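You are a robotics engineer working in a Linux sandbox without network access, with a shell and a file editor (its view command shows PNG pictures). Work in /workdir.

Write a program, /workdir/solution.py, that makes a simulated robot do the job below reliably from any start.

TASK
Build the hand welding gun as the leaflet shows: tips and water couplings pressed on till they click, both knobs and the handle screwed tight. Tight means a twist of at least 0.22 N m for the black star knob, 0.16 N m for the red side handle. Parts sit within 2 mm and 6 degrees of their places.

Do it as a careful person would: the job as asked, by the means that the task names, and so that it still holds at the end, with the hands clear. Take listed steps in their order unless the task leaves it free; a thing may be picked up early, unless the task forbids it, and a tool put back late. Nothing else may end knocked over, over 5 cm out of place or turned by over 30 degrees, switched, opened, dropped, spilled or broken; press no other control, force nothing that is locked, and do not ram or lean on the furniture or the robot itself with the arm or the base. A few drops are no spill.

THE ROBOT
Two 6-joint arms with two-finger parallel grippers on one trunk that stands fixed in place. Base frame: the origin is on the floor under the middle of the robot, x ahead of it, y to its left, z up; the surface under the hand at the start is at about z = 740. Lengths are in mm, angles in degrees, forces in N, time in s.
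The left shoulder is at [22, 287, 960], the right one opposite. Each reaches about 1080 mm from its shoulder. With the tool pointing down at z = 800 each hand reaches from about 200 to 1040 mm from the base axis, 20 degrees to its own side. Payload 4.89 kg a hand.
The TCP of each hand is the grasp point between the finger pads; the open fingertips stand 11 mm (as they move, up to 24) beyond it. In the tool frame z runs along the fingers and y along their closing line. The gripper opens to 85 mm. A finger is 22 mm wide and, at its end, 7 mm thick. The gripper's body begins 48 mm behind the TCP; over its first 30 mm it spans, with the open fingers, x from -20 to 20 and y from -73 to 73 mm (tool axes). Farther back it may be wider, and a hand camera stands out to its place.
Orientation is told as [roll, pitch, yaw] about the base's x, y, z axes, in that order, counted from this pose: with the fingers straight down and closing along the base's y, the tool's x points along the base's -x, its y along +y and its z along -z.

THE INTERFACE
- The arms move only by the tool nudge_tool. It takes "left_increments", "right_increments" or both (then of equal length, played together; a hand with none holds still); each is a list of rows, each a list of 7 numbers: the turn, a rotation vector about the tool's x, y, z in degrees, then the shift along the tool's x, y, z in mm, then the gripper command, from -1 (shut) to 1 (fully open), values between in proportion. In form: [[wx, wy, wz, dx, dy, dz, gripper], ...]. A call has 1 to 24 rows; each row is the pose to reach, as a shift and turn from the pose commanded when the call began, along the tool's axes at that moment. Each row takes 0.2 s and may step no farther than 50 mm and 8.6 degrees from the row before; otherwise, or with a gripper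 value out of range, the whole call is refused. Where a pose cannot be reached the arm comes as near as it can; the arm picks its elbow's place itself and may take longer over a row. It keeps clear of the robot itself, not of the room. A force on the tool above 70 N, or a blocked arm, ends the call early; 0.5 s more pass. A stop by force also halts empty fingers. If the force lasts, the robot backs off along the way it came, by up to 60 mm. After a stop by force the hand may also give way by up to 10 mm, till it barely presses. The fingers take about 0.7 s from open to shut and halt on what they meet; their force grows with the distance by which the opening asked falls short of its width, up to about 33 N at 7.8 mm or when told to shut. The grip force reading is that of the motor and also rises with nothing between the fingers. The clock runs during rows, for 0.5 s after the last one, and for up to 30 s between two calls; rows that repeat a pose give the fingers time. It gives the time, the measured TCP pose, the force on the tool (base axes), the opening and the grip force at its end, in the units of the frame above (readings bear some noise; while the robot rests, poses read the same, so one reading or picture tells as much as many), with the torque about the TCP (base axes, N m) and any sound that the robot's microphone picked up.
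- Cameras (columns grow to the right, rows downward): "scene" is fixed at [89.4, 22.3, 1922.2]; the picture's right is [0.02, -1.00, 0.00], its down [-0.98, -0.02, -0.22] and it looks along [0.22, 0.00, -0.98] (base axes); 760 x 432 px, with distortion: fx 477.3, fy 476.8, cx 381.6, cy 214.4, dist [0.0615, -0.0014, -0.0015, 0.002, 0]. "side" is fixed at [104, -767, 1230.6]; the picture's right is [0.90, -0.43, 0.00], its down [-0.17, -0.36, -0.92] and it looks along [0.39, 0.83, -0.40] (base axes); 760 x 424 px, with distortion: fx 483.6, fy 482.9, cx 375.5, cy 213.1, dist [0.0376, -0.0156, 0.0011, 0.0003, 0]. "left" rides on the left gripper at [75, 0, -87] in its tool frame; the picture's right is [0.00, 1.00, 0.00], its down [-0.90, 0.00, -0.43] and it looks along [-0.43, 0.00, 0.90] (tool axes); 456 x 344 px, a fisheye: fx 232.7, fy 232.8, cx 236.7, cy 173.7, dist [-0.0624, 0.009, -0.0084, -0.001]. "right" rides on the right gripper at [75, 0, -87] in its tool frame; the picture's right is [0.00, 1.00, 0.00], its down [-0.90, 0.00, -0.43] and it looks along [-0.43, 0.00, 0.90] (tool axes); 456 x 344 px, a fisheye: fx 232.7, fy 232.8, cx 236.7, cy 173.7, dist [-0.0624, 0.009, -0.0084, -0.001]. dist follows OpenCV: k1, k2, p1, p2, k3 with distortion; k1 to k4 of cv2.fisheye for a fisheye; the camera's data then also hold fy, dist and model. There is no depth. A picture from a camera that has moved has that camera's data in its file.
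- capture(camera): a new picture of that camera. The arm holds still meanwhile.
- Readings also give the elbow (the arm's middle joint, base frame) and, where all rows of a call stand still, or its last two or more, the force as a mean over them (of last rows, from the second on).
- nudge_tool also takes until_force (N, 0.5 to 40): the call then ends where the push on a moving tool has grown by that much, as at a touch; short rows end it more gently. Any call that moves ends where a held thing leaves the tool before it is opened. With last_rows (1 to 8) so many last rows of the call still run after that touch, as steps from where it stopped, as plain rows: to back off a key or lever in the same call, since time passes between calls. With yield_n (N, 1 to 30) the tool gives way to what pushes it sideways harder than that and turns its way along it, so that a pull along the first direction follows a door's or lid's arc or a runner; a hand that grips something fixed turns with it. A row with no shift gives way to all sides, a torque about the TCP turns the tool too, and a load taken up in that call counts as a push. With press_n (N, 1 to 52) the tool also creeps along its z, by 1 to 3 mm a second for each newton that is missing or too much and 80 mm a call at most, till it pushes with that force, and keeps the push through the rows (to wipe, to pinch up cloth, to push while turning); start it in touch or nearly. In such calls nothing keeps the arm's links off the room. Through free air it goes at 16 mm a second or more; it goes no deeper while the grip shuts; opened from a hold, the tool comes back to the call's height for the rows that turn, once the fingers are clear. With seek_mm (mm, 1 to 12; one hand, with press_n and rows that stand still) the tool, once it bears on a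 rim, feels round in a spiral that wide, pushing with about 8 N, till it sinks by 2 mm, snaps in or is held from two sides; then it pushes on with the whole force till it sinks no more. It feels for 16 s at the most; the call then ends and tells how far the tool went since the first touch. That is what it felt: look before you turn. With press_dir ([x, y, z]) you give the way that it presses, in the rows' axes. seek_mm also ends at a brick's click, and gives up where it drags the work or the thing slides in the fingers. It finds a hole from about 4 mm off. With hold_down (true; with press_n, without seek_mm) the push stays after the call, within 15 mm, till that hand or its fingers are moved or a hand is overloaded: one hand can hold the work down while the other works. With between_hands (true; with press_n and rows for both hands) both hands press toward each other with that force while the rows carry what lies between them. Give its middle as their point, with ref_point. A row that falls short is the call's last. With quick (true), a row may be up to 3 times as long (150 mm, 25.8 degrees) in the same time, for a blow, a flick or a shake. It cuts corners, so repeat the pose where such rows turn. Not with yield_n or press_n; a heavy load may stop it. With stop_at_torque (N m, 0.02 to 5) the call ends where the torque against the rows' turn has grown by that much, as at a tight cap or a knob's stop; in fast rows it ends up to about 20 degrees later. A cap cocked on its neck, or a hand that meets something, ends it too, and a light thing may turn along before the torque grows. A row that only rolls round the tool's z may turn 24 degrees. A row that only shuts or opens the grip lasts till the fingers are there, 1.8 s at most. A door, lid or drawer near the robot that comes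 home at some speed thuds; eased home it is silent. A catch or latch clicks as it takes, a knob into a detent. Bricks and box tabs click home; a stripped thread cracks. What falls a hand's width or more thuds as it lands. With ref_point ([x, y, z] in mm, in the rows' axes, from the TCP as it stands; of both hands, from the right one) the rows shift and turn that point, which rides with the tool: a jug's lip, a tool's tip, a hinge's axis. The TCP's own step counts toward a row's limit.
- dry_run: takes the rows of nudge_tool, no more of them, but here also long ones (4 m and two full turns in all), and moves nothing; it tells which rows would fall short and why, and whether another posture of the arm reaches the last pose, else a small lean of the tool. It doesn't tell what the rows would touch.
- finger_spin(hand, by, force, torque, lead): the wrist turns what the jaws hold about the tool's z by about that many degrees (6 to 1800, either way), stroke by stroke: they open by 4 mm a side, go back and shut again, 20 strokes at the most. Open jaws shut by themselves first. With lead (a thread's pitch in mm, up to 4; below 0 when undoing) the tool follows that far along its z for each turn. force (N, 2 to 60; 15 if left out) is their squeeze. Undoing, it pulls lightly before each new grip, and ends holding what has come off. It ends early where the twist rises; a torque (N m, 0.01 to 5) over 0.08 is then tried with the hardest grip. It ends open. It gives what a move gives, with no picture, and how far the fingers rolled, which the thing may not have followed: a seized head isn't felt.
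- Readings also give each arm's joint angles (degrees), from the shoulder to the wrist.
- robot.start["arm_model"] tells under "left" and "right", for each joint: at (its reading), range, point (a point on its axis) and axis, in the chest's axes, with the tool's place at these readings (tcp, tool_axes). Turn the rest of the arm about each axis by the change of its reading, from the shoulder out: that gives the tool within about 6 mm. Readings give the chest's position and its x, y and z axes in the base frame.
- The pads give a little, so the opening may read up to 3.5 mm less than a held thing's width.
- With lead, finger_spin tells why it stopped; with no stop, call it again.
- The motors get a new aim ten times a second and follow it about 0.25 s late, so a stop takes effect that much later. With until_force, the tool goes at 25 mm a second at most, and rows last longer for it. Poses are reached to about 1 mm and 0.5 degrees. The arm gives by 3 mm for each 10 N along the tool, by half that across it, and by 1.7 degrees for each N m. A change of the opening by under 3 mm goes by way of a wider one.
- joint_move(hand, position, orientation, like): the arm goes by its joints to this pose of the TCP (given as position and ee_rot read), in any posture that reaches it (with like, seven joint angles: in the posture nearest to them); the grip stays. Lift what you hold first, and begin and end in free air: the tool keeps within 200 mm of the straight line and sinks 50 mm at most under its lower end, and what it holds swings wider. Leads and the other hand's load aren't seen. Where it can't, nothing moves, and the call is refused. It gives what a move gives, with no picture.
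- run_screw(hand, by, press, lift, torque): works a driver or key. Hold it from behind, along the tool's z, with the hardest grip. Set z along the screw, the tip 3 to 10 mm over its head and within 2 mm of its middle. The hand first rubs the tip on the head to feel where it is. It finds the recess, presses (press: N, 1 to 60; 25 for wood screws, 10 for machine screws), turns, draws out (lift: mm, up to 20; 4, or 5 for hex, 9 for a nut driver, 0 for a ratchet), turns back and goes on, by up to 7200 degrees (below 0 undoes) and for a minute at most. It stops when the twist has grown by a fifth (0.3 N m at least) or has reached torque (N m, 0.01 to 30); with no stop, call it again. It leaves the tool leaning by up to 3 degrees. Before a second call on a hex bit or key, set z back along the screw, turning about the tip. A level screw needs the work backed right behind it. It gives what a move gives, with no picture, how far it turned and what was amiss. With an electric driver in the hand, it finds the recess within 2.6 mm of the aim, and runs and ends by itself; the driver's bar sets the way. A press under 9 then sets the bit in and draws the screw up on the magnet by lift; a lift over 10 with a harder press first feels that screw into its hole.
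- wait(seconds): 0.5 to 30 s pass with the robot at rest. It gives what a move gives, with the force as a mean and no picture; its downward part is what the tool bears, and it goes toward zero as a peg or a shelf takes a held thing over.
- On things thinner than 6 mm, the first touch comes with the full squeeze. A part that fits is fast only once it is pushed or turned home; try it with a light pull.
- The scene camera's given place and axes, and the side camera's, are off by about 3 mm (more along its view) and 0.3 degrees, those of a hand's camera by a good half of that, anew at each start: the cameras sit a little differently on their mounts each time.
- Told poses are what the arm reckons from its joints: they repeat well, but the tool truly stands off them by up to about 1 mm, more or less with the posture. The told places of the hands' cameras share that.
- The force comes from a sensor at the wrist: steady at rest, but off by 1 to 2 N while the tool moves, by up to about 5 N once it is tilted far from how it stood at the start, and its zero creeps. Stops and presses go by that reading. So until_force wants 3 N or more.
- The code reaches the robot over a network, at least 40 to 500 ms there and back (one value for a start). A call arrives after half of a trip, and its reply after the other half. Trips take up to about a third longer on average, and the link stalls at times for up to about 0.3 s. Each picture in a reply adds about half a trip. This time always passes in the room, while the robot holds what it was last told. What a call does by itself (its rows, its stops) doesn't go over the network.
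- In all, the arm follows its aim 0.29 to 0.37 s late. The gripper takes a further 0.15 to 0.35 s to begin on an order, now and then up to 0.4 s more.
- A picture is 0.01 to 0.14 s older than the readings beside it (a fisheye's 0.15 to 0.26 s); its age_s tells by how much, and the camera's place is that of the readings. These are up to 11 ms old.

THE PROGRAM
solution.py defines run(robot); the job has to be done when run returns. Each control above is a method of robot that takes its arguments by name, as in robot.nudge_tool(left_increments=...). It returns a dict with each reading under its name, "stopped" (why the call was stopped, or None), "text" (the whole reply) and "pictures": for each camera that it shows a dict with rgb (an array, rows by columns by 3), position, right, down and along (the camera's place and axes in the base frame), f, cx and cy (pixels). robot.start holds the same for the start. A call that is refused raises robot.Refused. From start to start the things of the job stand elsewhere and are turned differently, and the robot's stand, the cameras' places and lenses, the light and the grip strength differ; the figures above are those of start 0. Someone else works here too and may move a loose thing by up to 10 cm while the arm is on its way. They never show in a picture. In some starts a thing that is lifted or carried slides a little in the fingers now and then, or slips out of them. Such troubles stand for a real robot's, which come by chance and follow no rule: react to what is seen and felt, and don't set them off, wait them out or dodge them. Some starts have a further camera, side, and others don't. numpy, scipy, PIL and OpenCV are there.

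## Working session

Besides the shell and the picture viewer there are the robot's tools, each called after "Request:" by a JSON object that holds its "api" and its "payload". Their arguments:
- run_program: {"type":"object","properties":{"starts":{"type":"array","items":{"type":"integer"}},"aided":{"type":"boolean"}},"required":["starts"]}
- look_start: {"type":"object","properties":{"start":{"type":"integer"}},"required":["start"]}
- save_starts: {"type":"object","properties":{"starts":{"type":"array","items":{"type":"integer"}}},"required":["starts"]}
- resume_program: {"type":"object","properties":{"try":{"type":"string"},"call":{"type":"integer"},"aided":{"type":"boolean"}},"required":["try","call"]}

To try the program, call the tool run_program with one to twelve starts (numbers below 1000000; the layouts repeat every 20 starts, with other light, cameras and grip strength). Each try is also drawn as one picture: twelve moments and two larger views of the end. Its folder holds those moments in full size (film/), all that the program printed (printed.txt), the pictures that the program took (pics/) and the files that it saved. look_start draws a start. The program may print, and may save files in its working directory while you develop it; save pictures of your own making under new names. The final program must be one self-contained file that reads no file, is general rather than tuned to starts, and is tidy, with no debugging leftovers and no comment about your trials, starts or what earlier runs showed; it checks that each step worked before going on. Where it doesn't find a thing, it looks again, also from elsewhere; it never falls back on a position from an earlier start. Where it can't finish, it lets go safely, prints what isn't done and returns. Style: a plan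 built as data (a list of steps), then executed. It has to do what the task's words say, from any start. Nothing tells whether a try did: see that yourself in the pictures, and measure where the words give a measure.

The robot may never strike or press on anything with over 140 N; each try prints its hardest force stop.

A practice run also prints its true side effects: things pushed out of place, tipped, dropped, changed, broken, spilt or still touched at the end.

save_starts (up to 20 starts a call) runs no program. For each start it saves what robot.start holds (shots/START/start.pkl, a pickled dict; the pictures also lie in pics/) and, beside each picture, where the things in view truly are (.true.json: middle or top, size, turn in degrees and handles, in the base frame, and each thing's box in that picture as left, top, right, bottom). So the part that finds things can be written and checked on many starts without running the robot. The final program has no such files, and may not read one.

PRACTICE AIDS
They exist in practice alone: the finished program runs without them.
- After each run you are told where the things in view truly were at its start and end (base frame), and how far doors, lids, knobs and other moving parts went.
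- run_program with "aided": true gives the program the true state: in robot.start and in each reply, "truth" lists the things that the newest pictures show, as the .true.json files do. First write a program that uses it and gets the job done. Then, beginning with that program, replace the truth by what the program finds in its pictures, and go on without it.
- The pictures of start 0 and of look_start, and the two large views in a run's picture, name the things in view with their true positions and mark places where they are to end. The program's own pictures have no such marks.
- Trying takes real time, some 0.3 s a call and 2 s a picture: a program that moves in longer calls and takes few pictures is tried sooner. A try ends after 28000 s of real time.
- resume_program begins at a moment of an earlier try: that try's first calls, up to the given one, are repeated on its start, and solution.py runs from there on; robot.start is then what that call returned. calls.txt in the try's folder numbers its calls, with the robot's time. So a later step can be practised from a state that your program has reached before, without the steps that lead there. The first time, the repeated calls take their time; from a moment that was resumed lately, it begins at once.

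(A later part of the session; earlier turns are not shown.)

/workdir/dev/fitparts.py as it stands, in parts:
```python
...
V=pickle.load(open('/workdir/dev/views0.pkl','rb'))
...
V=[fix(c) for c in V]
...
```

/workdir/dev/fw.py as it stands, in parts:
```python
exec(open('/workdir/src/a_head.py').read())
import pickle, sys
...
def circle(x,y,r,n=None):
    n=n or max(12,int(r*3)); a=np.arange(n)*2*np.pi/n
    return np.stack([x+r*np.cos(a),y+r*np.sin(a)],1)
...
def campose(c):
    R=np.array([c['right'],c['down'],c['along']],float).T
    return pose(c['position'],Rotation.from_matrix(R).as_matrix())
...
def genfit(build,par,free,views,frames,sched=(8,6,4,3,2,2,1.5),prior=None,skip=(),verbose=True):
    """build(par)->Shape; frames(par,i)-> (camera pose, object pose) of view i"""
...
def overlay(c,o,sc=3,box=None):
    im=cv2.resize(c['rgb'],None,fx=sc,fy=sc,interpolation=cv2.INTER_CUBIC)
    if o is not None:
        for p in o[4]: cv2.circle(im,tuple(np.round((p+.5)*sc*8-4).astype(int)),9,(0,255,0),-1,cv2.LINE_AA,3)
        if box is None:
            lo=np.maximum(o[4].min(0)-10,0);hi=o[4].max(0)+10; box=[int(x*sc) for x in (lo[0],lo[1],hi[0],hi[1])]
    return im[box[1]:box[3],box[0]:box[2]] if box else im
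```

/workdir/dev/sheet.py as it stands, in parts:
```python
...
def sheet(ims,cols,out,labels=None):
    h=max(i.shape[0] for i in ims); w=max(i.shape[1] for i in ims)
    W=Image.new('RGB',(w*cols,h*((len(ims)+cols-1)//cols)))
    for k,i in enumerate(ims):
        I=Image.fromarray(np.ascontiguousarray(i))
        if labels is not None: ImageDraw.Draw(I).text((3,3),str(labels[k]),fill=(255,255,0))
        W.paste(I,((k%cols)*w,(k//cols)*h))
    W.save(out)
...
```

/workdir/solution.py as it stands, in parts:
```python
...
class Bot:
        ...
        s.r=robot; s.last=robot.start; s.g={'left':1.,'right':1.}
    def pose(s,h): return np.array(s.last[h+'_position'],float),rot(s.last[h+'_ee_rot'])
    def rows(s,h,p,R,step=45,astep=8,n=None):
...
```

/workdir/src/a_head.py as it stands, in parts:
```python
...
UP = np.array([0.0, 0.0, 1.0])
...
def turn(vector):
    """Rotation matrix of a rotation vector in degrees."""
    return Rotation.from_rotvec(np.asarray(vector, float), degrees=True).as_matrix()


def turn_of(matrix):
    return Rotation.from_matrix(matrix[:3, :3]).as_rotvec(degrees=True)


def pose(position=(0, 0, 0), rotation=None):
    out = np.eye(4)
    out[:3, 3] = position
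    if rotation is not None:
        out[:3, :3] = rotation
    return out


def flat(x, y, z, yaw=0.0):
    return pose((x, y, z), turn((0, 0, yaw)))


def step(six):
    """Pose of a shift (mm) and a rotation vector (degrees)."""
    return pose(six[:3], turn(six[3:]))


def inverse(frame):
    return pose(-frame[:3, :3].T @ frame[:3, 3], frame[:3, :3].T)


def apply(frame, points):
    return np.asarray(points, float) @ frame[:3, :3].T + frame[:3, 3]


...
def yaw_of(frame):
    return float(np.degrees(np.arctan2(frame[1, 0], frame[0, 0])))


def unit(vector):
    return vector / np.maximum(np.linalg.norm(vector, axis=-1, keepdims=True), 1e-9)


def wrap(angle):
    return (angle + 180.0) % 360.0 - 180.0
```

View /workdir/t.png

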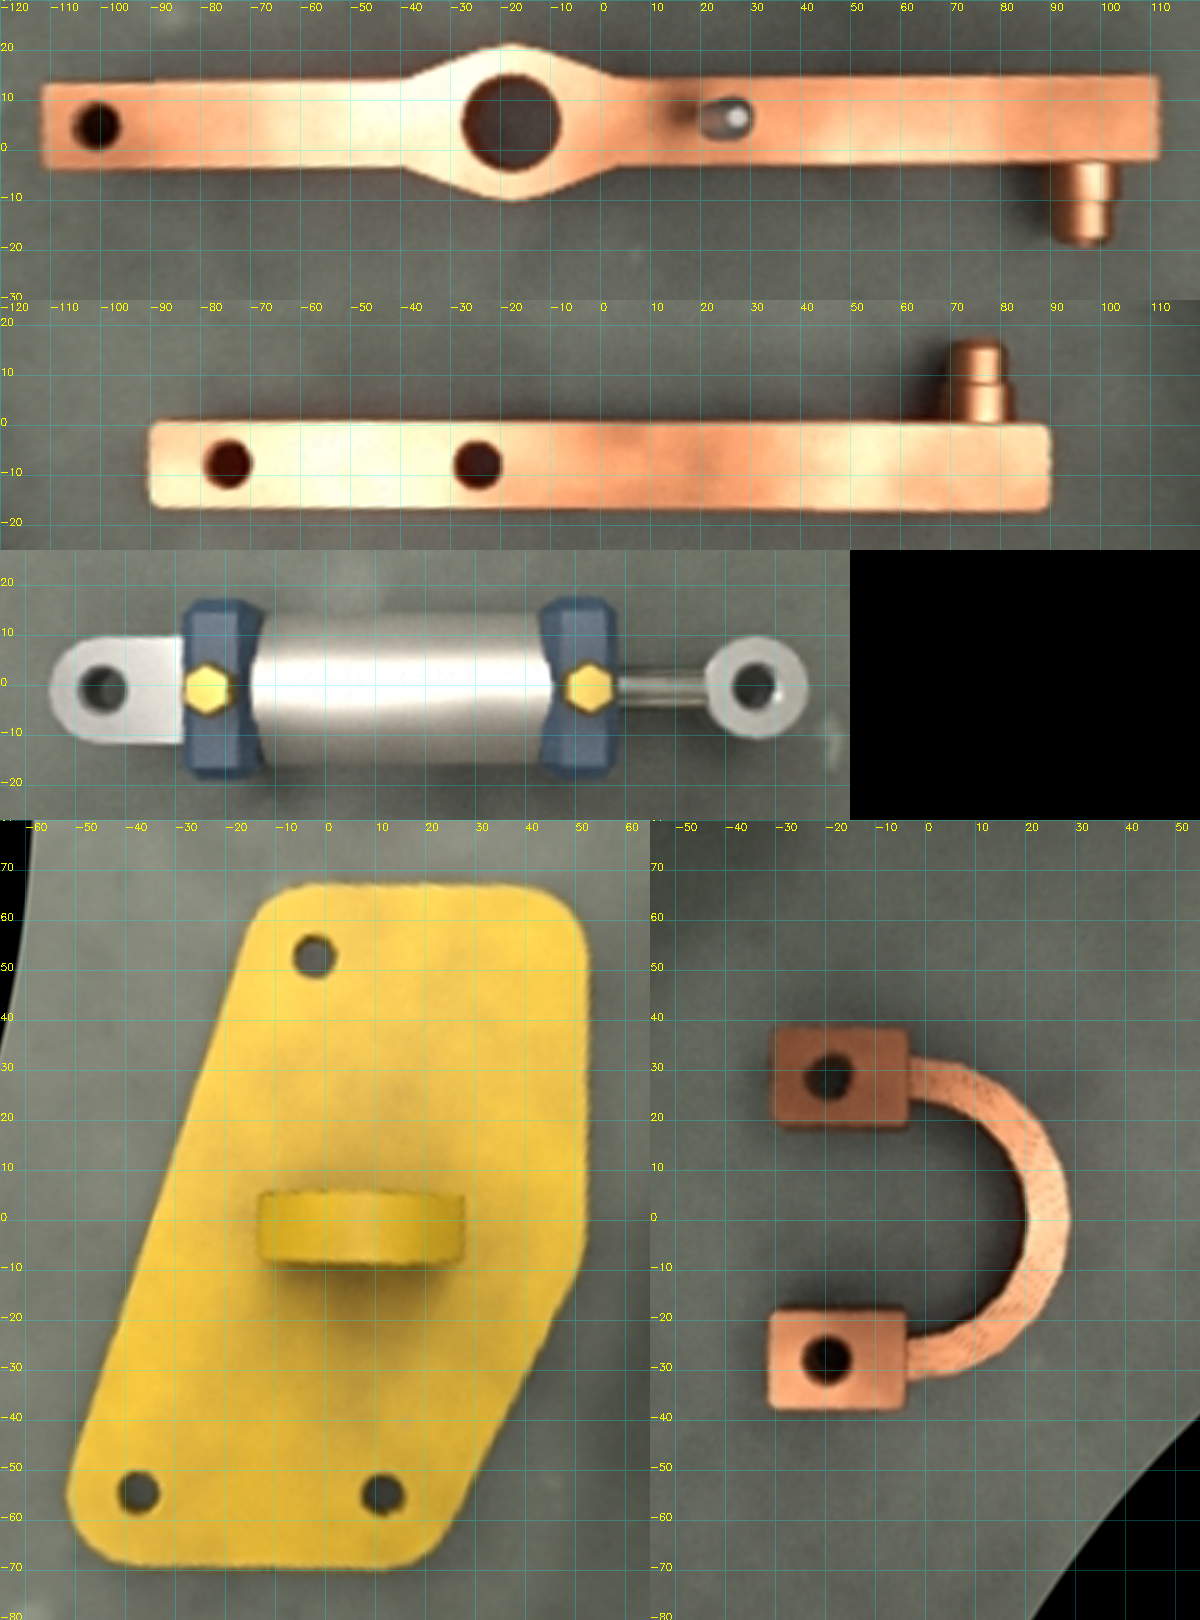

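```bash
cd /workdir && cat > src/b_shape.py <<'EOF'


# ------------------------------------------------------------------ solid models

def rectangle(x0, x1, y0, y1):
    return [(x0, y0), (x1, y0), (x1, y1), (x0, y1)]


def arc(x, y, radius, start=0.0, end=360.0, count=12):
    angles = np.radians(np.linspace(start, end, count, endpoint=end - start != 360))
    return [(x + radius * np.cos(a), y + radius * np.sin(a)) for a in angles]


def across(axis):
    """Two unit vectors square to an axis and to each other."""
    first = unit(np.cross(axis, (0, 1, 0) if abs(axis[1]) < 0.9 else (1, 0, 0)))
    return first, np.cross(axis, first)


class Shape:
    """A rigid thing: the edges a camera sees, and convex solids that hide and collide."""

    def __init__(self):
        self.points, self.tangents = np.zeros((0, 3)), np.zeros((0, 3))
        self.rods = []              # cylinders, whose outline depends on the viewpoint
        self.solids = []            # (normals, offsets, corners)
        self.patches = []           # (point, colour name) on faces

    def _add(self, points, tangents):
        self.points = np.vstack([self.points, points])
        self.tangents = np.vstack([self.tangents, tangents])

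    def line(self, corners, z, spacing=3.0):
        for a, b in zip(corners, corners[1:]):
            a, b = np.array([*a, z], float), np.array([*b, z], float)
            count = max(1, round(np.linalg.norm(b - a) / spacing))
            along = (np.arange(count)[:, None] + 0.5) / count
            self._add(a + along * (b - a), np.tile(unit(b - a), (count, 1)))

    def ring(self, centre, radius, axis=UP, count=24):
        u, v = across(np.asarray(axis, float))
        angles = np.arange(count)[:, None] * 2 * np.pi / count
        self._add(centre + radius * (np.cos(angles) * u + np.sin(angles) * v),
                  np.cos(angles) * v - np.sin(angles) * u)

    def solid(self, outline, z0, z1, frame=None):
        """A prism on a convex, anticlockwise outline."""
        frame = np.eye(4) if frame is None else frame
        outline = np.array(outline, float)
        sides = np.roll(outline, -1, 0) - outline
        normals = unit(np.c_[sides[:, 1], -sides[:, 0], np.zeros(len(sides))])
        offsets = np.r_[(normals[:, :2] * outline).sum(1), z1, -z0]
        normals = np.vstack([normals, UP, -UP]) @ frame[:3, :3].T
        corners = [(x, y, z) for x, y in outline for z in (z0, z1)]
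        self.solids.append((normals, offsets + normals @ frame[:3, 3], apply(frame, corners)))

    def block(self, x0, x1, y0, y1, z0, z1, rounded=1.0, spacing=3.0):
        self.solid(rectangle(x0, x1, y0, y1), z0, z1)
        for y in (y0, y1):
            self.line([(x0 + rounded, y), (x1 - rounded, y)], z1, spacing)
        for x in (x0, x1):
            self.line([(x, y0 + rounded), (x, y1 - rounded)], z1, spacing)

    def rod(self, start, end, radius, rims="", bore=0.0, samples=4):
        """A cylinder; rims names the ends that show a circle: 's'tart, 'e'nd."""
        start, end = np.array(start, float), np.array(end, float)
        axis = unit(end - start)
        self.solid(arc(0, 0, radius), 0, np.linalg.norm(end - start),
                   pose(start, np.array([*across(axis), axis]).T))
        if samples:
            self.rods.append((start + axis, end - axis, radius, samples))
        for name, centre in (("s", start), ("e", end)):
            if name in rims:
                self.ring(centre, radius, axis)
                if bore:
                    self.ring(centre, bore, axis, 16)

    def post(self, x, y, radius, z0, z1, rims="", bore=0.0, samples=4):
        self.rod((x, y, z0), (x, y, z1), radius, rims, bore, samples)

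    def paint(self, colour, outline, z):
        self.patches += [((x, y, z), colour) for x, y in outline]

    def edges(self, eye):
        """Edge points and their directions, as seen from eye."""
        points, tangents = [self.points], [self.tangents]
        for start, end, radius, samples in self.rods:
            axis = unit(end - start)
            out = eye - start - axis * ((eye - start) @ axis)
            near = min(1.0, radius / max(np.linalg.norm(out), 1e-6))
            for side in (1, -1):
                rim = near * unit(out) + side * np.sqrt(1 - near ** 2) * np.cross(axis, unit(out))
                points.append(np.linspace(start, end, samples) + radius * rim)
                tangents.append(np.tile(axis, (samples, 1)))
        return np.vstack(points), np.vstack(tangents)

    def hides(self, points, eye, margin=-0.6):
        """Which points lie behind a solid, each solid grown by margin."""
        hidden = np.zeros(len(points), bool)
        for normals, offsets, _ in self.solids:
            rate = (eye - points) @ normals.T
            rate[np.abs(rate) < 1e-9] = 1e-9
            t = (offsets + margin - points @ normals.T) / rate
            hidden |= np.where(rate < 0, t, 0).max(1) < np.where(rate > 0, t, 1).min(1).clip(max=1)
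        return hidden

    def distance(self, points):
        """About how far each point lies outside the shape."""
        return np.min([(points @ normals.T - offsets).max(1) for normals, offsets, _ in self.solids], 0)

    def corners(self):
        return np.vstack([corners for _, _, corners in self.solids])
EOF
cat > dev/fw2.py <<'EOF'
from fw import cproj,campose,measure,usable,overlay,sheet,pickle
exec(open('/workdir/src/a_head.py').read()); exec(open('/workdir/src/b_shape.py').read())
import fw
class S2(Shape):
    def edges(s,eye):
        P,T=Shape.edges(s,eye); s.tags=np.array(['']*len(P)); return P,T
    def hidden(s,P,eye): return s.hides(P,eye)
def NS(p): return type('o',(),p)
def dimfit(build,par,views,x,y,yaw,sched=(5,4,3,2,2,1.5,1.5),fixed=(),z=0,freez=False):
    par=dict(par,X=x,Y=y,W=yaw,Z=z); CP=[c['C'] if 'C' in c else campose(c) for c in views]
    fr=lambda p,i:(CP[i],flat(p['X'],p['Y'],740+p['Z'],p['W']))
    par,obs=fw.genfit(build,par,['X','Y','W'],views,fr,sched[:3],verbose=False)
    par,obs=fw.genfit(build,par,[k for k in par if k not in fixed and (k!='Z' or freez)],views,fr,sched[3:],{k:2 for k in par})
    print({k:round(float(v),2) for k,v in par.items()})
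    return [overlay(c,o,3) for c,o in zip(views,obs) if o is not None]
EOF
cat > dev/fitp2.py <<'EOF'
from fitparts import V
from fw2 import *
ims=[]
def long(p):
    p=NS(p); s=S2()
    for k in (1,-1):
        s.line([(p.x0+1,k*p.w),(-p.hx,k*p.w),(-5,k*p.hy)],p.h); s.line([(5,k*p.hy),(p.hx,k*p.w),(p.x1-1,k*p.w)],p.h)
    for x in (p.x0,p.x1): s.line([(x,-8),(x,8)],p.h)
    s.solid(rectangle(p.x0,p.x1,-p.w,p.w),0,p.h)
    s.ring((0,0,p.h),p.b); s.ring((p.e,0,p.h),p.er,count=16); s.post(p.s,0,p.sr,p.h,34,samples=5)
    s.rod((p.t,-10,8),(p.t,-17,8),p.t1); s.rod((p.t,-17,8),(p.t,-24,8),p.t2)
    return s
ims+=dimfit(long,dict(x0=-94,x1=130,w=9,hx=21,hy=14.8,h=16,b=9.6,e=-83,er=4.6,s=41,sr=3.85,t=115,t1=7,t2=5.5),V[21:24],288+0.8,561+18.6,-75)[:1]
def short(p):
    p=NS(p); s=S2(); s.block(p.x0,p.x1,-p.w,p.w,0,p.h,2)
    s.ring((0,0,p.h),p.er,count=16); s.ring((p.e,0,p.h),p.er,count=16)
    s.rod((p.t,10,8),(p.t,17,8),p.t1); s.rod((p.t,17,8),(p.t,p.t3,8),p.t2,'e')
    return s
ims+=dimfit(short,dict(x0=-66,x1=115,w=9,h=16,e=-50,er=4.6,t=100,t1=7,t2=5.5,t3=25),V[24:26],431,538.5,-99)[:1]
def cyl(p):
    p=NS(p); s=S2()
    s.post(p.e,0,p.r,12,p.h,'e',p.b,0); s.ring((-p.e,0,p.h),p.b,count=16); s.line([(-50,p.r2)]+arc(-p.e,0,p.r2,90,270,9)+[(-50,-p.r2)],p.h)
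    s.rod((-34,0,17),(22,0,17),p.tr,samples=12); s.rod((38,0,17),(54,0,17),p.rr)
    for x in (p.c0,p.c1):
        s.solid(rectangle(x-p.cw,x+p.cw,-17,17),0,34); s.post(x,0,p.pr,34,p.ph,'e',samples=0)
        for k in (1,-1): s.line([(x-3,k*p.cy),(x+3,k*p.cy)],p.cz,2)
    return s
ims+=dimfit(cyl,dict(e=65,r=10,r2=10.5,h=22,b=4.7,tr=15,rr=3.5,c0=-42,c1=30,cw=7,cy=17,cz=30,pr=4.3,ph=39),V[28:32],461.7,681.1,11,fixed=('cw',))[2:4]
def shunt(p):
    p=NS(p); s=S2()
    for k in (1,-1):
        s.block(p.x0,p.x1,k*p.e-p.w,k*p.e+p.w,0,p.h,1.5); s.ring((0,k*p.e,p.h),p.b,count=16)
    for r in (p.r0,p.r1): s.line(arc(p.c,0,r,-80,80,25),p.h2)
    return s
ims+=dimfit(shunt,dict(x0=-11,x1=16,e=28.5,w=10,h=14,b=4.7,c=16,r0=24.3,r1=32.5,h2=13),V[32:36],635,556.3,-136)[:2]
sheet([cv2.resize(i,None,fx=min(1,800/i.shape[1],330/i.shape[0]),fy=min(1,800/i.shape[1],330/i.shape[0]),interpolation=cv2.INTER_AREA) for i in ims],2,'/workdir/t.png')
EOF
cd dev; python3 fitp2.py
```

```text
rms 0.199 {'': (550, 0.16)}
{'x0': -93.74, 'x1': 129.24, 'w': 8.62, 'hx': 21.81, 'hy': 14.81, 'h': 16.18, 'b': 9.84, 'e': -83.05, 'er': 4.74, 's': 40.45, 'sr': 3.75, 't': 117.03, 't1': 6.22, 't2': 5.35, 'X': 288.7, 'Y': 579.45, 'W': -74.6, 'Z': 0.0}
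rms 0.265 {'': (371, 0.24)}
{'x0': -65.83, 'x1': 115.1, 'w': 8.74, 'h': 15.41, 'e': -50.13, 'er': 4.75, 't': 100.66, 't1': 7.55, 't2': 6.82, 't3': 23.75, 'X': 430.98, 'Y': 538.62, 'W': -99.17, 'Z': 0.0}
rms 0.315 {'': (593, 0.32)}
{'e': 64.99, 'r': 10.23, 'r2': 10.75, 'h': 21.5, 'b': 4.26, 'tr': 15.36, 'rr': 3.56, 'c0': -43.42, 'c1': 28.06, 'cw': 7.0, 'cy': 16.84, 'cz': 31.28, 'pr': 3.73, 'ph': 39.64, 'X': 461.67, 'Y': 680.46, 'W': 11.25, 'Z': 0.0}
rms 0.3 {'': (544, 0.27)}
{'x0': -11.63, 'x1': 15.88, 'e': 28.36, 'w': 9.79, 'h': 13.95, 'b': 4.68, 'c': 16.04, 'r0': 23.96, 'r1': 32.14, 'h2': 13.89, 'X': 635.22, 'Y': 555.94, 'W': -136.33, 'Z': 0.0}
```

View /workdir/t.png

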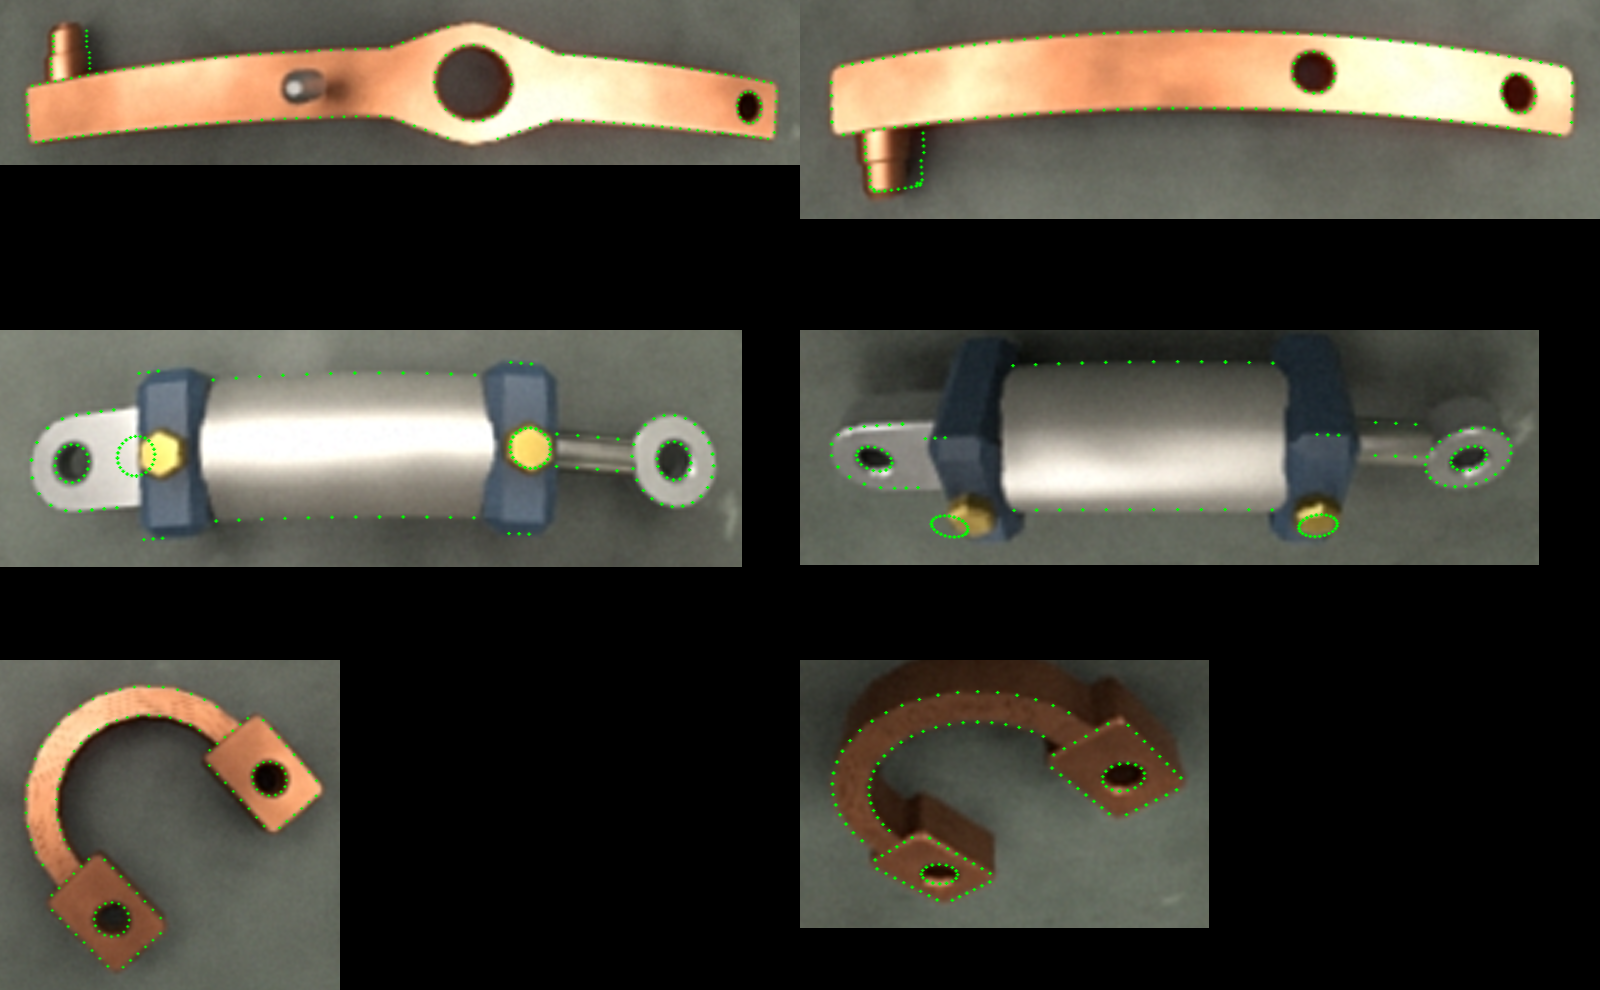

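```bash
cd /workdir && cat > src/c_models.py <<'EOF'


# ------------------------------------------------------------------ the jig and the parts
# The gun's frame has its origin on the bench under the pivot pin, x toward the tips and
# y toward the long arm's side. Each part's frame has its origin at the middle of its underside.

PIVOT, STUD_PLAIN, STUD_THREADED = (0, 0), (-35, -110), (15, -110)
STUD_BUS, STUD_ARM = (41, -57), (41, 0)
POST, ARM_EYE = (-83, -130), (-83, 0)
SOCKET_BLUE, SOCKET_RED, STUD_HANDLE = (-157, -107), (-157, -67), (-157, -12)
STUB_X = 119.0                      # the stubs that take the tips
DECK = 36.0                         # height of the gun's base plate


def jig_shape():
    s = Shape()
    s.block(-192, 70.8, -141.8, 21.1, 25, DECK - 0.3, rounded=14, spacing=5)
    s.solid(rectangle(-215, 97, -135, 33), 0, 13)
    s.block(78.8, 91, -125, 15, 13, 40, rounded=3, spacing=5)
    s.block(-124, 35.5, -119.8, -100.2, DECK, 40, rounded=2, spacing=5)
    s.block(-124, 27, -67.1, -46.9, DECK, 41, rounded=2, spacing=5)
    s.block(26.8, 68.7, -68.1, -45.9, DECK, 57, rounded=2)
    s.block(-71.2, -54.8, -8.2, 8.2, DECK, 41, rounded=2)
    s.solid(rectangle(-190, -124, -123, 13), DECK, 82)
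    for socket in (SOCKET_BLUE, SOCKET_RED):
        s.post(*socket, 8.8, 82, 92.6, "e", 5.4, samples=0)
        s.ring((*socket, 82.7), 13.85)
    s.post(*STUD_HANDLE, 3.6, 82, 93, samples=3)
    s.post(*POST, 9.75, DECK + 3, 57.8, "e", 4.6)
    s.post(*PIVOT, 5.8, DECK, 48, samples=3)
    s.post(*PIVOT, 3.85, 54, 102.5, samples=10)
    s.post(*STUD_PLAIN, 3.85, 41, 86, samples=10)
    s.post(*STUD_THREADED, 3.85, 41, 102.5, samples=10)
    s.post(*STUD_BUS, 3.85, 57, 75)
    for y in (-110, -57):
        s.paint("copper", [(x, y + side) for x in range(-115, 30, 6) for side in (-5, 5)], 40)
    s.paint("red", arc(*SOCKET_RED, 11.5), 82.7)
    s.paint("blue", arc(*SOCKET_BLUE, 11.5), 82.7)
    return s


def bush_shape():
    s = Shape()
    s.post(0, 0, 15, 0, 5, "e", samples=0)
    s.post(0, 0, 8.9, 5, 21, "e", 6.8)
    s.paint("brass", arc(0, 0, 12), 5)
    return s


def long_arm_shape():
    s = Shape()
    for k in (1, -1):
        s.line([(-93, k * 8.7), (-21.8, k * 8.7), (-5, k * 14.8)], 16)
        s.line([(5, k * 14.8), (21.8, k * 8.7), (128, k * 8.7)], 16)
    for x in (-93.8, 129.3):
        s.line([(x, -7.5), (x, 7.5)], 16)
    s.solid(rectangle(-93.8, 129.3, -8.7, 8.7), 0, 16)
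    s.solid([(-22, -8.7), (0, -15.5), (22, -8.7), (22, 8.7), (0, 15.5), (-22, 8.7)], 0, 16)
    s.ring((0, 0, 16), 9.8)
    s.ring((*ARM_EYE, 16), 4.75, count=16)
    s.post(*STUD_ARM, 3.8, 16, 34, samples=4)
    s.solid(arc(*STUD_ARM, 2.5), 34, 40)
    s.rod((STUB_X, -9, 8), (STUB_X, -25, 8), 5.5, samples=0)
    s.paint("copper", [(x, 0) for x in (*range(-72, -14, 6), *range(16, 30, 6), *range(56, 126, 6))], 16)
    s.paint("copper", [(STUB_X, -14), (STUB_X, -20), (0, 12.5), (0, -12.5)], 13)
    return s


def short_arm_shape():
    s = Shape()
    s.block(-65.8, 115.1, -8.7, 8.7, 0, 15.8, rounded=2)
    for x in (0, -50):
        s.ring((x, 0, 16), 4.75, count=16)
    s.rod((STUB_X - 15, 9, 8), (STUB_X - 15, 25, 8), 5.5, samples=0)
    s.paint("copper", [(x, 0) for x in (-60, *range(-40, -8, 6), *range(10, 112, 6))], 16)
    s.paint("copper", [(STUB_X - 15, 14), (STUB_X - 15, 20)], 13)
    return s


def cylinder_shape():
    s = Shape()
    s.post(65, 0, 10.2, 12, 22, "e", 4.4, samples=0)
    s.ring((-65, 0, 22), 4.4, count=16)
    s.line([(-50, 10.6), *arc(-65, 0, 10.6, 90, 270, 9), (-50, -10.6)], 22)
    s.solid(rectangle(-75, -47, -10.6, 10.6), 12, 22)
    s.rod((-33, 0, 17), (21, 0, 17), 15.2, samples=12)
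    s.rod((36, 0, 17), (55, 0, 17), 3.6)
    for x in (-40, 28):
        s.solid(rectangle(x - 7, x + 7, -17, 17), 0, 34)
        s.post(x, 0, 4, 34, 39.3, "e", samples=0)
        s.paint("navy", [(x + dx, y) for dx in (-3, 3) for y in (-12, -8, 8, 12)], 34)
        s.paint("brass", [(x, 0)], 39)
    return s


def pin_shape():
    s = Shape()
    s.post(0, 0, 3.9, 0, 21)
    s.post(0, 0, 8.9, 21, 36, "e")
    s.paint("steel", [(0, 0), *arc(0, 0, 5, count=6)], 36)
    return s


def shunt_shape():
    s = Shape()
    for y in (-28.5, 28.5):
        s.block(-11.6, 15.9, y - 9.8, y + 9.8, 0, 14, rounded=1.5)
        s.ring((0, y, 14), 4.7, count=16)
        s.paint("copper", [(x, y + side) for x in (-8, 8, 12) for side in (-6, 6)], 14)
    for radius in (24, 32.1):
        s.line(arc(16, 0, radius, -80, 80, 25), 14)
    for a in range(-90, 90, 30):
        s.solid(arc(16, 0, 32.1, a, a + 30, 3) + arc(16, 0, 24, a + 30, a, 2), 0, 14)
    s.paint("copper", arc(16, 0, 28, -80, 80, 14), 14)
    return s


def tube_shape(radius, height, colour):
    s = Shape()
    s.post(0, 0, radius, 0, height, "e", 4.6)
    s.paint(colour, arc(0, 0, radius / 2 + 2.3), height)
    return s


def plate_shape():
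    s = Shape()
    rim = [*arc(0, 55, 15, 90, 162, 5), *arc(-35, -55, 15, 162, 270, 7), *arc(15, -55, 15, 270, 334, 5),
           *arc(41, -2, 15, 334, 360, 3), *arc(41, 55, 15, 0, 90, 6)]
    s.solid(rim, 0, 5)
    s.line(rim + rim[:1], 5, 4)
    for x, y in (PIVOT, STUD_PLAIN, STUD_THREADED):
        s.ring((x, y + 55, 5), 4.6, count=16)
    s.solid(rectangle(-9, 29, -7, 7), 5, 37)
    s.paint("yellow", [(x + y * 0.25, y) for x in (-14, 0, 14, 28) for y in (-40, -25, 25, 40)], 5)
    return s


def knob_shape():
    s = Shape()
    s.post(0, 0, 9, 0, 8, samples=0)
    s.solid(arc(0, 0, 16, count=6), 8, 22)
    s.ring((0, 0, 22), 4.8, count=16)
    for a in range(0, 360, 60):
        x, y = 12.8 * np.cos(np.radians(a)), 12.8 * np.sin(np.radians(a))
        s.line(arc(x, y, 4.8, a - 75, a + 75, 7), 21)
    s.paint("black", arc(0, 0, 10), 22)
    return s


def tip_shape():
    """Axis z, from the mouth to the nose."""
    s = Shape()
    s.post(0, 0, 8, 0, 16, "s", 5, samples=8)
    s.solid(arc(0, 0, 6), 16, 22)
    s.paint("copper", [(0, 0)], 6)
    s.paint("copper", [(0, 0)], 12)
    return s


def coupling_shape(colour):
    s = Shape()
    s.post(0, 0, 4.8, 0, 12)
    s.post(0, 0, 9.8, 12, 33, "e", samples=6)
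    s.post(0, 0, 4.4, 33, 46, "e")
    s.paint(colour, arc(0, 0, 7.5), 33)
    return s


def handle_shape():
    s = Shape()
    s.post(0, 0, 17.5, 0, 6, "e", samples=0)
    s.post(0, 0, 13.5, 6, 85, "e", samples=14)
    s.paint("red", [(0, 0), *arc(0, 0, 8, count=6)], 85)
    return s


def reach_of_fingers(opening):
    """How far the fingertips stand beyond the TCP."""
    return np.sqrt(57.5 ** 2 - (opening / 2 - 5.7) ** 2) - 33.2


def gripper_boxes(opening):
    """The hand as boxes (x0, x1, y0, y1, z0, z1) in the tool's frame; fingers first, camera last."""
    tip, inner = reach_of_fingers(opening), opening / 2
    finger = [(11, inner, inner + 7.5, tip - 20, tip),
              (11, inner, inner + 13, tip - 38, tip - 20),
              (14, inner + 2, inner + 31, tip - 58, tip - 38),
              (20, min(inner + 2, 12), max(inner + 31, 62), -80, tip - 48)]
    boxes = [(-x, x, *sorted((k * y0, k * y1)), z0, z1) for x, y0, y1, z0, z1 in finger for k in (1, -1)]
    return boxes + [(-30, 30, -40, 40, -90, -62), (-42, 42, -42, 42, -200, -80), (40, 95, -20, 20, -115, -70)]
EOF
cat > src/d_vision.py <<'EOF'


# ------------------------------------------------------------------ pictures

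class View:
    """One picture of a hand's fisheye camera, with the place it was taken from."""

    def __init__(self, picture, tool, opening, mount):
        self.rgb = np.asarray(picture["rgb"], np.float32)
        self.focal = np.array([picture["f"], picture["fy"]])
        self.centre = np.array([picture["cx"], picture["cy"]])
        self.lens = np.r_[np.asarray(picture["dist"], float)[::-1], 1.0]
        axes = np.array([picture["right"], picture["down"], picture["along"]], float).T
        self.told = pose(picture["position"], Rotation.from_matrix(axes).as_matrix())
        self.tool, self.opening = tool, opening
        self.remount(mount)

    def remount(self, mount):
        self.frame = self.told @ mount
        self.eye = self.frame[:3, 3]
        height, width = self.rgb.shape[:2]
        clear = np.zeros((height, width), np.uint8)
        cv2.circle(clear, (width // 2, height // 2), int(0.485 * width), 1, -1)
        clear[:4] = clear[-4:] = 0
        for x0, x1, y0, y1, z0, z1 in gripper_boxes(self.opening)[:-2]:
            corners = np.array(list(itertools.product((x0 - 1, x1 + 1), (y0 - 1, y1 + 1), (z0, z1 + 1))))
            outline = cv2.convexHull(self.project(apply(self.tool, corners)).astype(np.int32))
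            cv2.fillConvexPoly(clear, outline, 0)
        self.clear = clear

    def pixels(self, local):
        """Pixels of points given in the camera's axes."""
        off_axis = np.hypot(local[..., 0], local[..., 1]) + 1e-9
        angle = np.minimum(np.arctan2(off_axis, local[..., 2]), 1.5)
        scale = angle * np.polyval(self.lens, angle ** 2) / off_axis
        return local[..., :2] * scale[..., None] * self.focal + self.centre

    def project(self, points):
        return self.pixels(apply(inverse(self.frame), points))

    def shows(self, pixels):
        return sample(self.clear, pixels, cv2.INTER_NEAREST) > 0

    def edge_offsets(self, pixels, normals, reach):
        """How far along each normal the likeliest edge lies, and how distinct it is (0 to 1)."""
        along = np.arange(-reach - 1.5, reach + 1.51, 0.5)
        lines = pixels[:, None] + along[None, :, None] * normals[:, None]
        sideways = (normals[:, ::-1] * (-1, 1))[:, None]
        profile = sum(sample(self.rgb, lines + k * sideways, cv2.INTER_CUBIC) for k in (-1, 0, 1)) / 3
        slope = np.linalg.norm(profile[:, 3:] - profile[:, :-3], axis=2) / 1.5
        along = (along[3:] + along[:-3]) / 2
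        before, here, after = slope[:, :-2], slope[:, 1:-1], slope[:, 2:]
        merit = np.where((here >= after) & (here > before),
                         here ** 0.7 * np.exp(-(along[1:-1] / reach) ** 2), 0)
        best = np.arange(len(pixels)), merit.argmax(1)
        a, b, c = before[best], here[best], after[best]
        found = merit[best] > 0
        offsets = along[1:-1][best[1]] + 0.25 * (a - c) / np.minimum(a - 2 * b + c, -1e-6)
        return np.where(found, offsets, 0), found * b ** 2 / (b ** 2 + 12.0 ** 2)


def sample(image, pixels, how=cv2.INTER_LINEAR):
    grid = np.asarray(pixels, np.float32)
    if grid.ndim == 2:
        return cv2.remap(image, grid[None], None, how)[0]
    return cv2.remap(image, grid, None, how)


def visible_edges(shape, view, local, blockers):
    """The edge points that a view shows of a shape at pose local (in the camera's axes)."""
    eye = inverse(local)[:3, 3]
    points, tangents = shape.edges(eye)
    pixels = view.pixels(apply(local, points))
    keep = view.shows(pixels) & (np.abs((unit(eye - points) * tangents).sum(1)) < 0.95)
    keep[keep] = ~shape.hides(points[keep], eye)
    for other, place in blockers:
        into = inverse(place) @ view.frame
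        keep[keep] = ~other.hides(apply(into @ local, points[keep]), into[:3, 3], 0.5)
    points, tangents, pixels = points[keep], tangents[keep], pixels[keep]
    direction = unit(view.pixels(apply(local, points + 0.1 * tangents)) - pixels)
    return points, pixels, direction[:, ::-1] * (1, -1)


def adjust(shape, views, local_pose, sigma, reaches, blockers=()):
    """Finds the numbers for which local_pose(view, numbers) lays the shape on the pictures' edges.

    sigma tells how far each number may be from zero. Also gives the share of the edges that
    are borne out by the pictures.
    """
    sigma = np.asarray(sigma, float)
    free = np.flatnonzero(sigma)
    numbers, support = np.zeros(len(sigma)), 0.0
    stiffness = (0.6 / sigma[free]) ** 2
    for reach in reaches:
        slopes, misses, weights = [], [], []
        for view in views:
            points, pixels, normals = visible_edges(shape, view, local_pose(view, numbers), blockers)
            if len(points) == 0:
                continue
            offsets, distinct = view.edge_offsets(pixels, normals, reach)
            moved = [view.pixels(apply(local_pose(view, numbers + 0.01 * np.eye(len(sigma))[k]), points))
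                     for k in free]
            slopes.append(((np.array(moved) - pixels) * normals).sum(2).T / 0.01)
            misses.append(offsets)
            weights.append(distinct)
        if sum(map(len, misses)) < 12:
            return numbers, 0.0
        slopes, misses, weights = np.vstack(slopes), np.concatenate(misses), np.concatenate(weights)
        change = np.zeros(len(free))
        for softness in (1.0, 0.6, 0.4, 0.3, 0.25, 0.25):
            weight = weights / (1 + ((misses - slopes @ change) / (softness * reach)) ** 2)
            change = np.linalg.solve(slopes.T @ (slopes * weight[:, None]) + np.diag(stiffness),
                                     slopes.T @ (weight * misses) - stiffness * numbers[free])
        numbers[free] += change
        support = float(np.mean(weights * np.exp(-(misses - slopes @ change) ** 2)))
    return numbers, support


ON_BENCH = (8, 8, 0, 0, 0, 15)


def fit(shape, guess, views, sigma=ON_BENCH, reaches=(5, 4, 3, 2, 1.5), about=None, blockers=()):
    """The pose near guess that suits the pictures best, and its support; sigma is in about's axes."""
    about = pose(guess[:3, 3]) if about is None else about
    relative = inverse(about) @ guess
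    numbers, support = adjust(shape, views, lambda view, n: inverse(view.frame) @ about @ step(n) @ relative,
                              sigma, reaches, blockers)
    return about @ step(numbers) @ relative, support
EOF
cat > src/f_arm.py <<'EOF'


# ------------------------------------------------------------------ one arm

POINTING_DOWN = np.diag([-1.0, 1.0, -1.0])
FULLY_OPEN = 85.0


class Trouble(Exception):
    """A step did not go as it should."""


def hand_at(position, yaw=0.0, pitch=0.0):
    """A tool pose; with a positive pitch the fingers lean toward the camera."""
    return pose(position, turn((0, 0, yaw)) @ turn((0, pitch, 0)) @ POINTING_DOWN)


class Arm:
    def __init__(self, robot, side):
        self.robot, self.side = robot, side
        self.mount = np.eye(4)          # correction of the camera's told place
        self.asked = FULLY_OPEN         # opening last asked for
        self._take(robot.start)
        model = robot.start["arm_model"][side]
        chest = pose(robot.start["chest position"], np.array(robot.start["chest axes"], float).T)
        self.used = [k for k, axis in enumerate(model["axis"]) if np.any(axis)]
        self.home = np.array(model["at"], float)[self.used]
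        self.axes = unit(np.array(model["axis"], float)[self.used] @ chest[:3, :3].T)
        self.anchors = apply(chest, np.array(model["point"], float)[self.used])
        self.home_tool = self.tool
        self.limits = np.array(model["range"], float)[self.used] + (6, -6)
        self.limits[2] += (12, -1)

    def _take(self, reply):
        side = self.side
        rotation = Rotation.from_euler("xyz", reply[side + "_ee_rot"], degrees=True).as_matrix()
        self.tool = pose(reply[side + "_position"], rotation @ POINTING_DOWN)
        self.force = np.array(reply[side + "_ft_force"], float)
        self.torque = np.array(reply[side + "_wrist_torque"], float)
        self.opening = float(reply[side + "_gripper_width"])
        self.joints = np.array(reply[side + "_joint angles"], float)
        self.stopped, self.text = reply.get("stopped"), reply.get("text", "")
        return reply

    @property
    def position(self):
        return self.tool[:3, 3].copy()

    def forward(self, joints):
        """The tool's pose at these joint angles, and how it moves with each."""
        frame, axes, anchors = np.eye(4), [], []
        rotations = turn(self.axes * (joints - self.home)[:, None])
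        for axis, anchor, rotation in zip(self.axes, self.anchors, rotations):
            axes.append(frame[:3, :3] @ axis)
            anchors.append(apply(frame, anchor))
            frame = frame @ pose(anchor - rotation @ anchor, rotation)
        frame = frame @ self.home_tool
        return frame, np.c_[np.radians(np.cross(axes, frame[:3, 3] - np.array(anchors))), axes].T

    def solve(self, target):
        """Joint angles for a tool pose, in the posture of the start; None if it is out of reach."""
        def bearing(frame):
            out = frame[:3, 3] - self.anchors[0]
            return np.degrees(np.arctan2(out[1], out[0]))

        swing = bearing(target) - bearing(self.home_tool)
        spin = yaw_of(target @ inverse(self.home_tool)) - swing
        joints = self.home + (swing * self.axes[0, 2], 0, 0, 0, 0, spin * self.axes[5, 2])
        for _ in range(30):
            frame, jacobian = self.forward(joints)
            miss = np.r_[target[:3, 3] - frame[:3, 3], turn_of(target @ inverse(frame))]
            if np.abs(miss).max() < 0.3:
                joints[5] = wrap(joints[5])
                inside = np.all((joints > self.limits[:, 0]) & (joints < self.limits[:, 1]))
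                return joints if inside else None
            change = np.linalg.solve(jacobian.T @ jacobian + 1e-4 * np.eye(6), jacobian.T @ miss)
            joints = joints + change * min(1.0, 20 / np.abs(change).max())
        return None

    def way_to(self, target, start=None, stride=40.0, twist=7.5):
        """Poses on the straight line to target, turning the way that the wrist's range allows."""
        start = self.tool if start is None else start
        spin = yaw_of(target @ inverse(start))
        if abs(spin) > 5:
            first, last = self.solve(start), self.solve(target)
            if first is not None and last is not None:
                needed = (last - first)[[0, 5]] @ self.axes[[0, 5], 2]
                spin += 360 * round((needed - spin) / 360)
        lean = turn_of(turn((0, 0, -spin)) @ target[:3, :3] @ start[:3, :3].T)
        shift = target[:3, 3] - start[:3, 3]
        count = int(max(np.linalg.norm(shift) / stride, (abs(spin) + np.linalg.norm(lean)) / twist)) + 1
        return [pose(start[:3, 3] + t * shift, turn((0, 0, t * spin)) @ turn(t * lean) @ start[:3, :3])
                for t in np.arange(1, count + 1) / count]

    def play(self, poses, opening=None, **options):
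        """Runs through tool poses, counted from where the tool is measured to be."""
        if opening is not None:
            self.asked = float(np.clip(opening, 0, FULLY_OPEN))
        grip = 2 * self.asked / FULLY_OPEN - 1
        for first in range(0, len(poses), 22):
            back = inverse(self.tool)
            rows = [[*map(float, turn_of(back @ p)), *map(float, (back @ p)[:3, 3]), grip]
                    for p in poses[first:first + 22]]
            self._take(self.robot.nudge_tool(**{self.side + "_increments": rows}, **options))
            if self.stopped:
                break

    def move(self, target, opening=None, stride=40.0, **options):
        self.play(self.way_to(target, stride=stride) + [target], opening, **options)

    def grip(self, opening):
        self.play([self.tool], opening)

    def look(self):
        picture = self.robot.capture(camera=self.side)["pictures"][self.side]
        return View(picture, self.tool, self.opening, self.mount)
EOF
cat > dev/debug.py <<'EOF'


# ---- development only
import pickle as _pk, os as _os
_LOG = open('log.txt', 'w')
np.set_printoptions(precision=2, suppress=True, linewidth=200)
def log(*a):
    print(*a, file=_LOG, flush=True)
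_N = [0]
_take0 = Arm._take
def _take1(self, reply):
    r = _take0(self, reply)
    _N[0] += 1
    extra = [l for l in self.text.split('\n') if not l.startswith(('time_s', 'left_', 'right_', 'chest', 'left joints', 'right joints'))]
    log(f"  #{getattr(self.robot,'_n',0)} t={reply.get('time_s')} {self.side[0]} p={self.position} r={reply[self.side+'_ee_rot']} F={self.force} T={self.torque} w={self.opening} g={reply[self.side+'_gripper_force']}", *extra)
    return r
Arm._take = _take1
_look0 = Arm.look
_V = [0]
def _look1(self):
    v = _look0(self)
    _os.makedirs('views', exist_ok=True)
    d = dict(v.__dict__); d['rgb'] = v.rgb.astype(np.uint8); d.pop('clear'); d['side'] = self.side
    d = {k: x for k, x in d.items() if not k.startswith('_')}
    _pk.dump(d, open(f'views/{_V[0]:03d}.pkl', 'wb'))
    log(f'  view {_V[0]}'); v.number = _V[0]
    _V[0] += 1
    return v
Arm.look = _look1
EOF
cat > dev/mk.sh <<'EOF'
#!/bin/bash
# mk.sh [experiment.py] : build solution.py with debugging
cd /workdir; cat src/[a-y]_*.py dev/debug.py ${1:-src/z_main.py} > solution.py; python3 -m py_compile solution.py
EOF
chmod +x dev/mk.sh
cat > dev/e1.py <<'EOF'
def run(robot):
    L,R=Arm(robot,'left'),Arm(robot,'right')
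    R.move(hand_at((400,-650,1050)))
    G=flat(495.8,170.1,740,-90); jig=jig_shape()
    L.move(hand_at((480,210,950)))
    # fine motion
    L.move(hand_at((600,100,800)))
    for k in range(6):
        L._take(robot.nudge_tool(left_increments=[[0,0,0,0.2,0,0,1]]*2))
    for k in range(4):
        L._take(robot.nudge_tool(left_increments=[[0,0,0,0,0,0,1]]*2))
    T=hand_at((603,103,795),20)
    log('converge')
    for k in range(5): L.move(T)
    r=robot.dry_run(left_increments=[[0,0,0,350,-300,0,1]]); log(r['text'],r.keys())
    r=robot.dry_run(left_increments=[[0,0,0,50,0,0,1]]); log(r['text'],r.keys())
    for w in (85,40,20,0):
        log('opening',w); L.move(hand_at((600,100,775)),w); L.grip(w); L.look()
        L.move(hand_at((600,100,745)),stride=2,until_force=4)
        L._take(robot.wait(seconds=1))
    L.move(hand_at((600,100,900)),85)
    for arm in (L,R):
        arm.move(hand_at((480,210,950)))
        views=[]
        for yaw,pitch in ((0,0),(80,10),(120,-10),(-40,20),(-80,0),(-120,10)):
            cam=turn((0,0,yaw))@[15+pitch*3,0,0]
            T=hand_at(apply(G,(-55,-58,150))+cam,yaw,pitch); log('ik',arm.solve(T))
            arm.move(T); log(arm.joints); views.append(arm.look())
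        n,s=adjust(jig,views,lambda v,n: inverse(v.told@step(n[:6]))@G@step(n[6:]),(2,2,2,.3,.3,.3,5,5,1,0,0,3),(6,5,4,3,2,1.5,1.5))
        log('calib',n,s)
        for v in views:
            v.remount(step(n[:6])); P,s=fit(jig,G@step(n[6:]),[v],(2,2,2,0,0,1),(2,1.5)); log(P[:3,3],yaw_of(P),s)
        arm.move(hand_at((400,650 if arm is L else -650,1050)))
EOF
dev/mk.sh dev/e1.py
```

```text
(no output)
```

Request:
{"api": "run_program", "payload": {"starts": [0], "aided": true}}

```text
start 0: the program ran to its end; ended at 125 s after 73 calls; force stops 0; side effects: none; picture: runs/004_start0/film.png
truly, at the start (base frame, mm): flanged bush middle [261.0, 3.0, 750.0], turned -161.0 degrees; short copper arm middle [435.0, 513.0, 748.0], turned -99.0 degrees; long copper arm middle [288.0, 561.0, 760.0], turned -75.0 degrees; air cylinder middle [461.0, 681.0, 759.0], turned -79.0 degrees; clevis pin middle [482.0, 31.0, 758.0], turned -167.0 degrees; clevis pin middle [599.0, 198.0, 758.0], turned -19.0 degrees; copper shunt middle [621.0, 543.0, 747.0], turned -136.0 degrees; steel collar middle [326.0, -276.0, 746.0], turned 78.0 degrees; steel collar middle [453.0, -7.0, 746.0], turned -77.0 degrees; nylon spacer middle [275.0, 330.0, 753.0], turned 104.0 degrees; nylon spacer middle [382.0, -113.0, 753.0], turned -148.0 degrees; nylon spacer middle [324.0, -66.0, 753.0], turned 175.0 degrees; yellow side plate middle [451.0, -250.0, 758.0], turned 17.0 degrees; copper gun tip middle [285.0, 131.0, 756.0], turned -90.0 degrees; copper gun tip middle [285.0, 87.0, 756.0], turned -90.0 degrees; black star knob middle [307.0, -220.0, 751.0], turned -140.0 degrees
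truly, at the end (base frame, mm): flanged bush middle [261.0, 3.0, 750.0], turned -161.0 degrees; short copper arm middle [435.0, 513.0, 748.0], turned -99.0 degrees; long copper arm middle [288.0, 561.0, 760.0], turned -75.0 degrees; air cylinder middle [461.0, 681.0, 759.0], turned -79.0 degrees; clevis pin middle [482.0, 31.0, 758.0], turned -167.0 degrees; clevis pin middle [599.0, 198.0, 758.0], turned -19.0 degrees; copper shunt middle [621.0, 543.0, 747.0], turned -136.0 degrees; steel collar middle [326.0, -276.0, 746.0], turned 78.0 degrees; steel collar middle [453.0, -7.0, 746.0], turned -77.0 degrees; nylon spacer middle [275.0, 330.0, 753.0], turned 104.0 degrees; nylon spacer middle [382.0, -113.0, 753.0], turned -148.0 degrees; nylon spacer middle [324.0, -66.0, 753.0], turned 175.0 degrees; yellow side plate middle [451.0, -250.0, 758.0], turned 17.0 degrees; copper gun tip middle [285.0, 131.0, 756.0], turned -90.0 degrees; copper gun tip middle [285.0, 87.0, 756.0], turned -90.0 degrees; black star knob middle [307.0, -220.0, 751.0], turned -140.0 degrees
```

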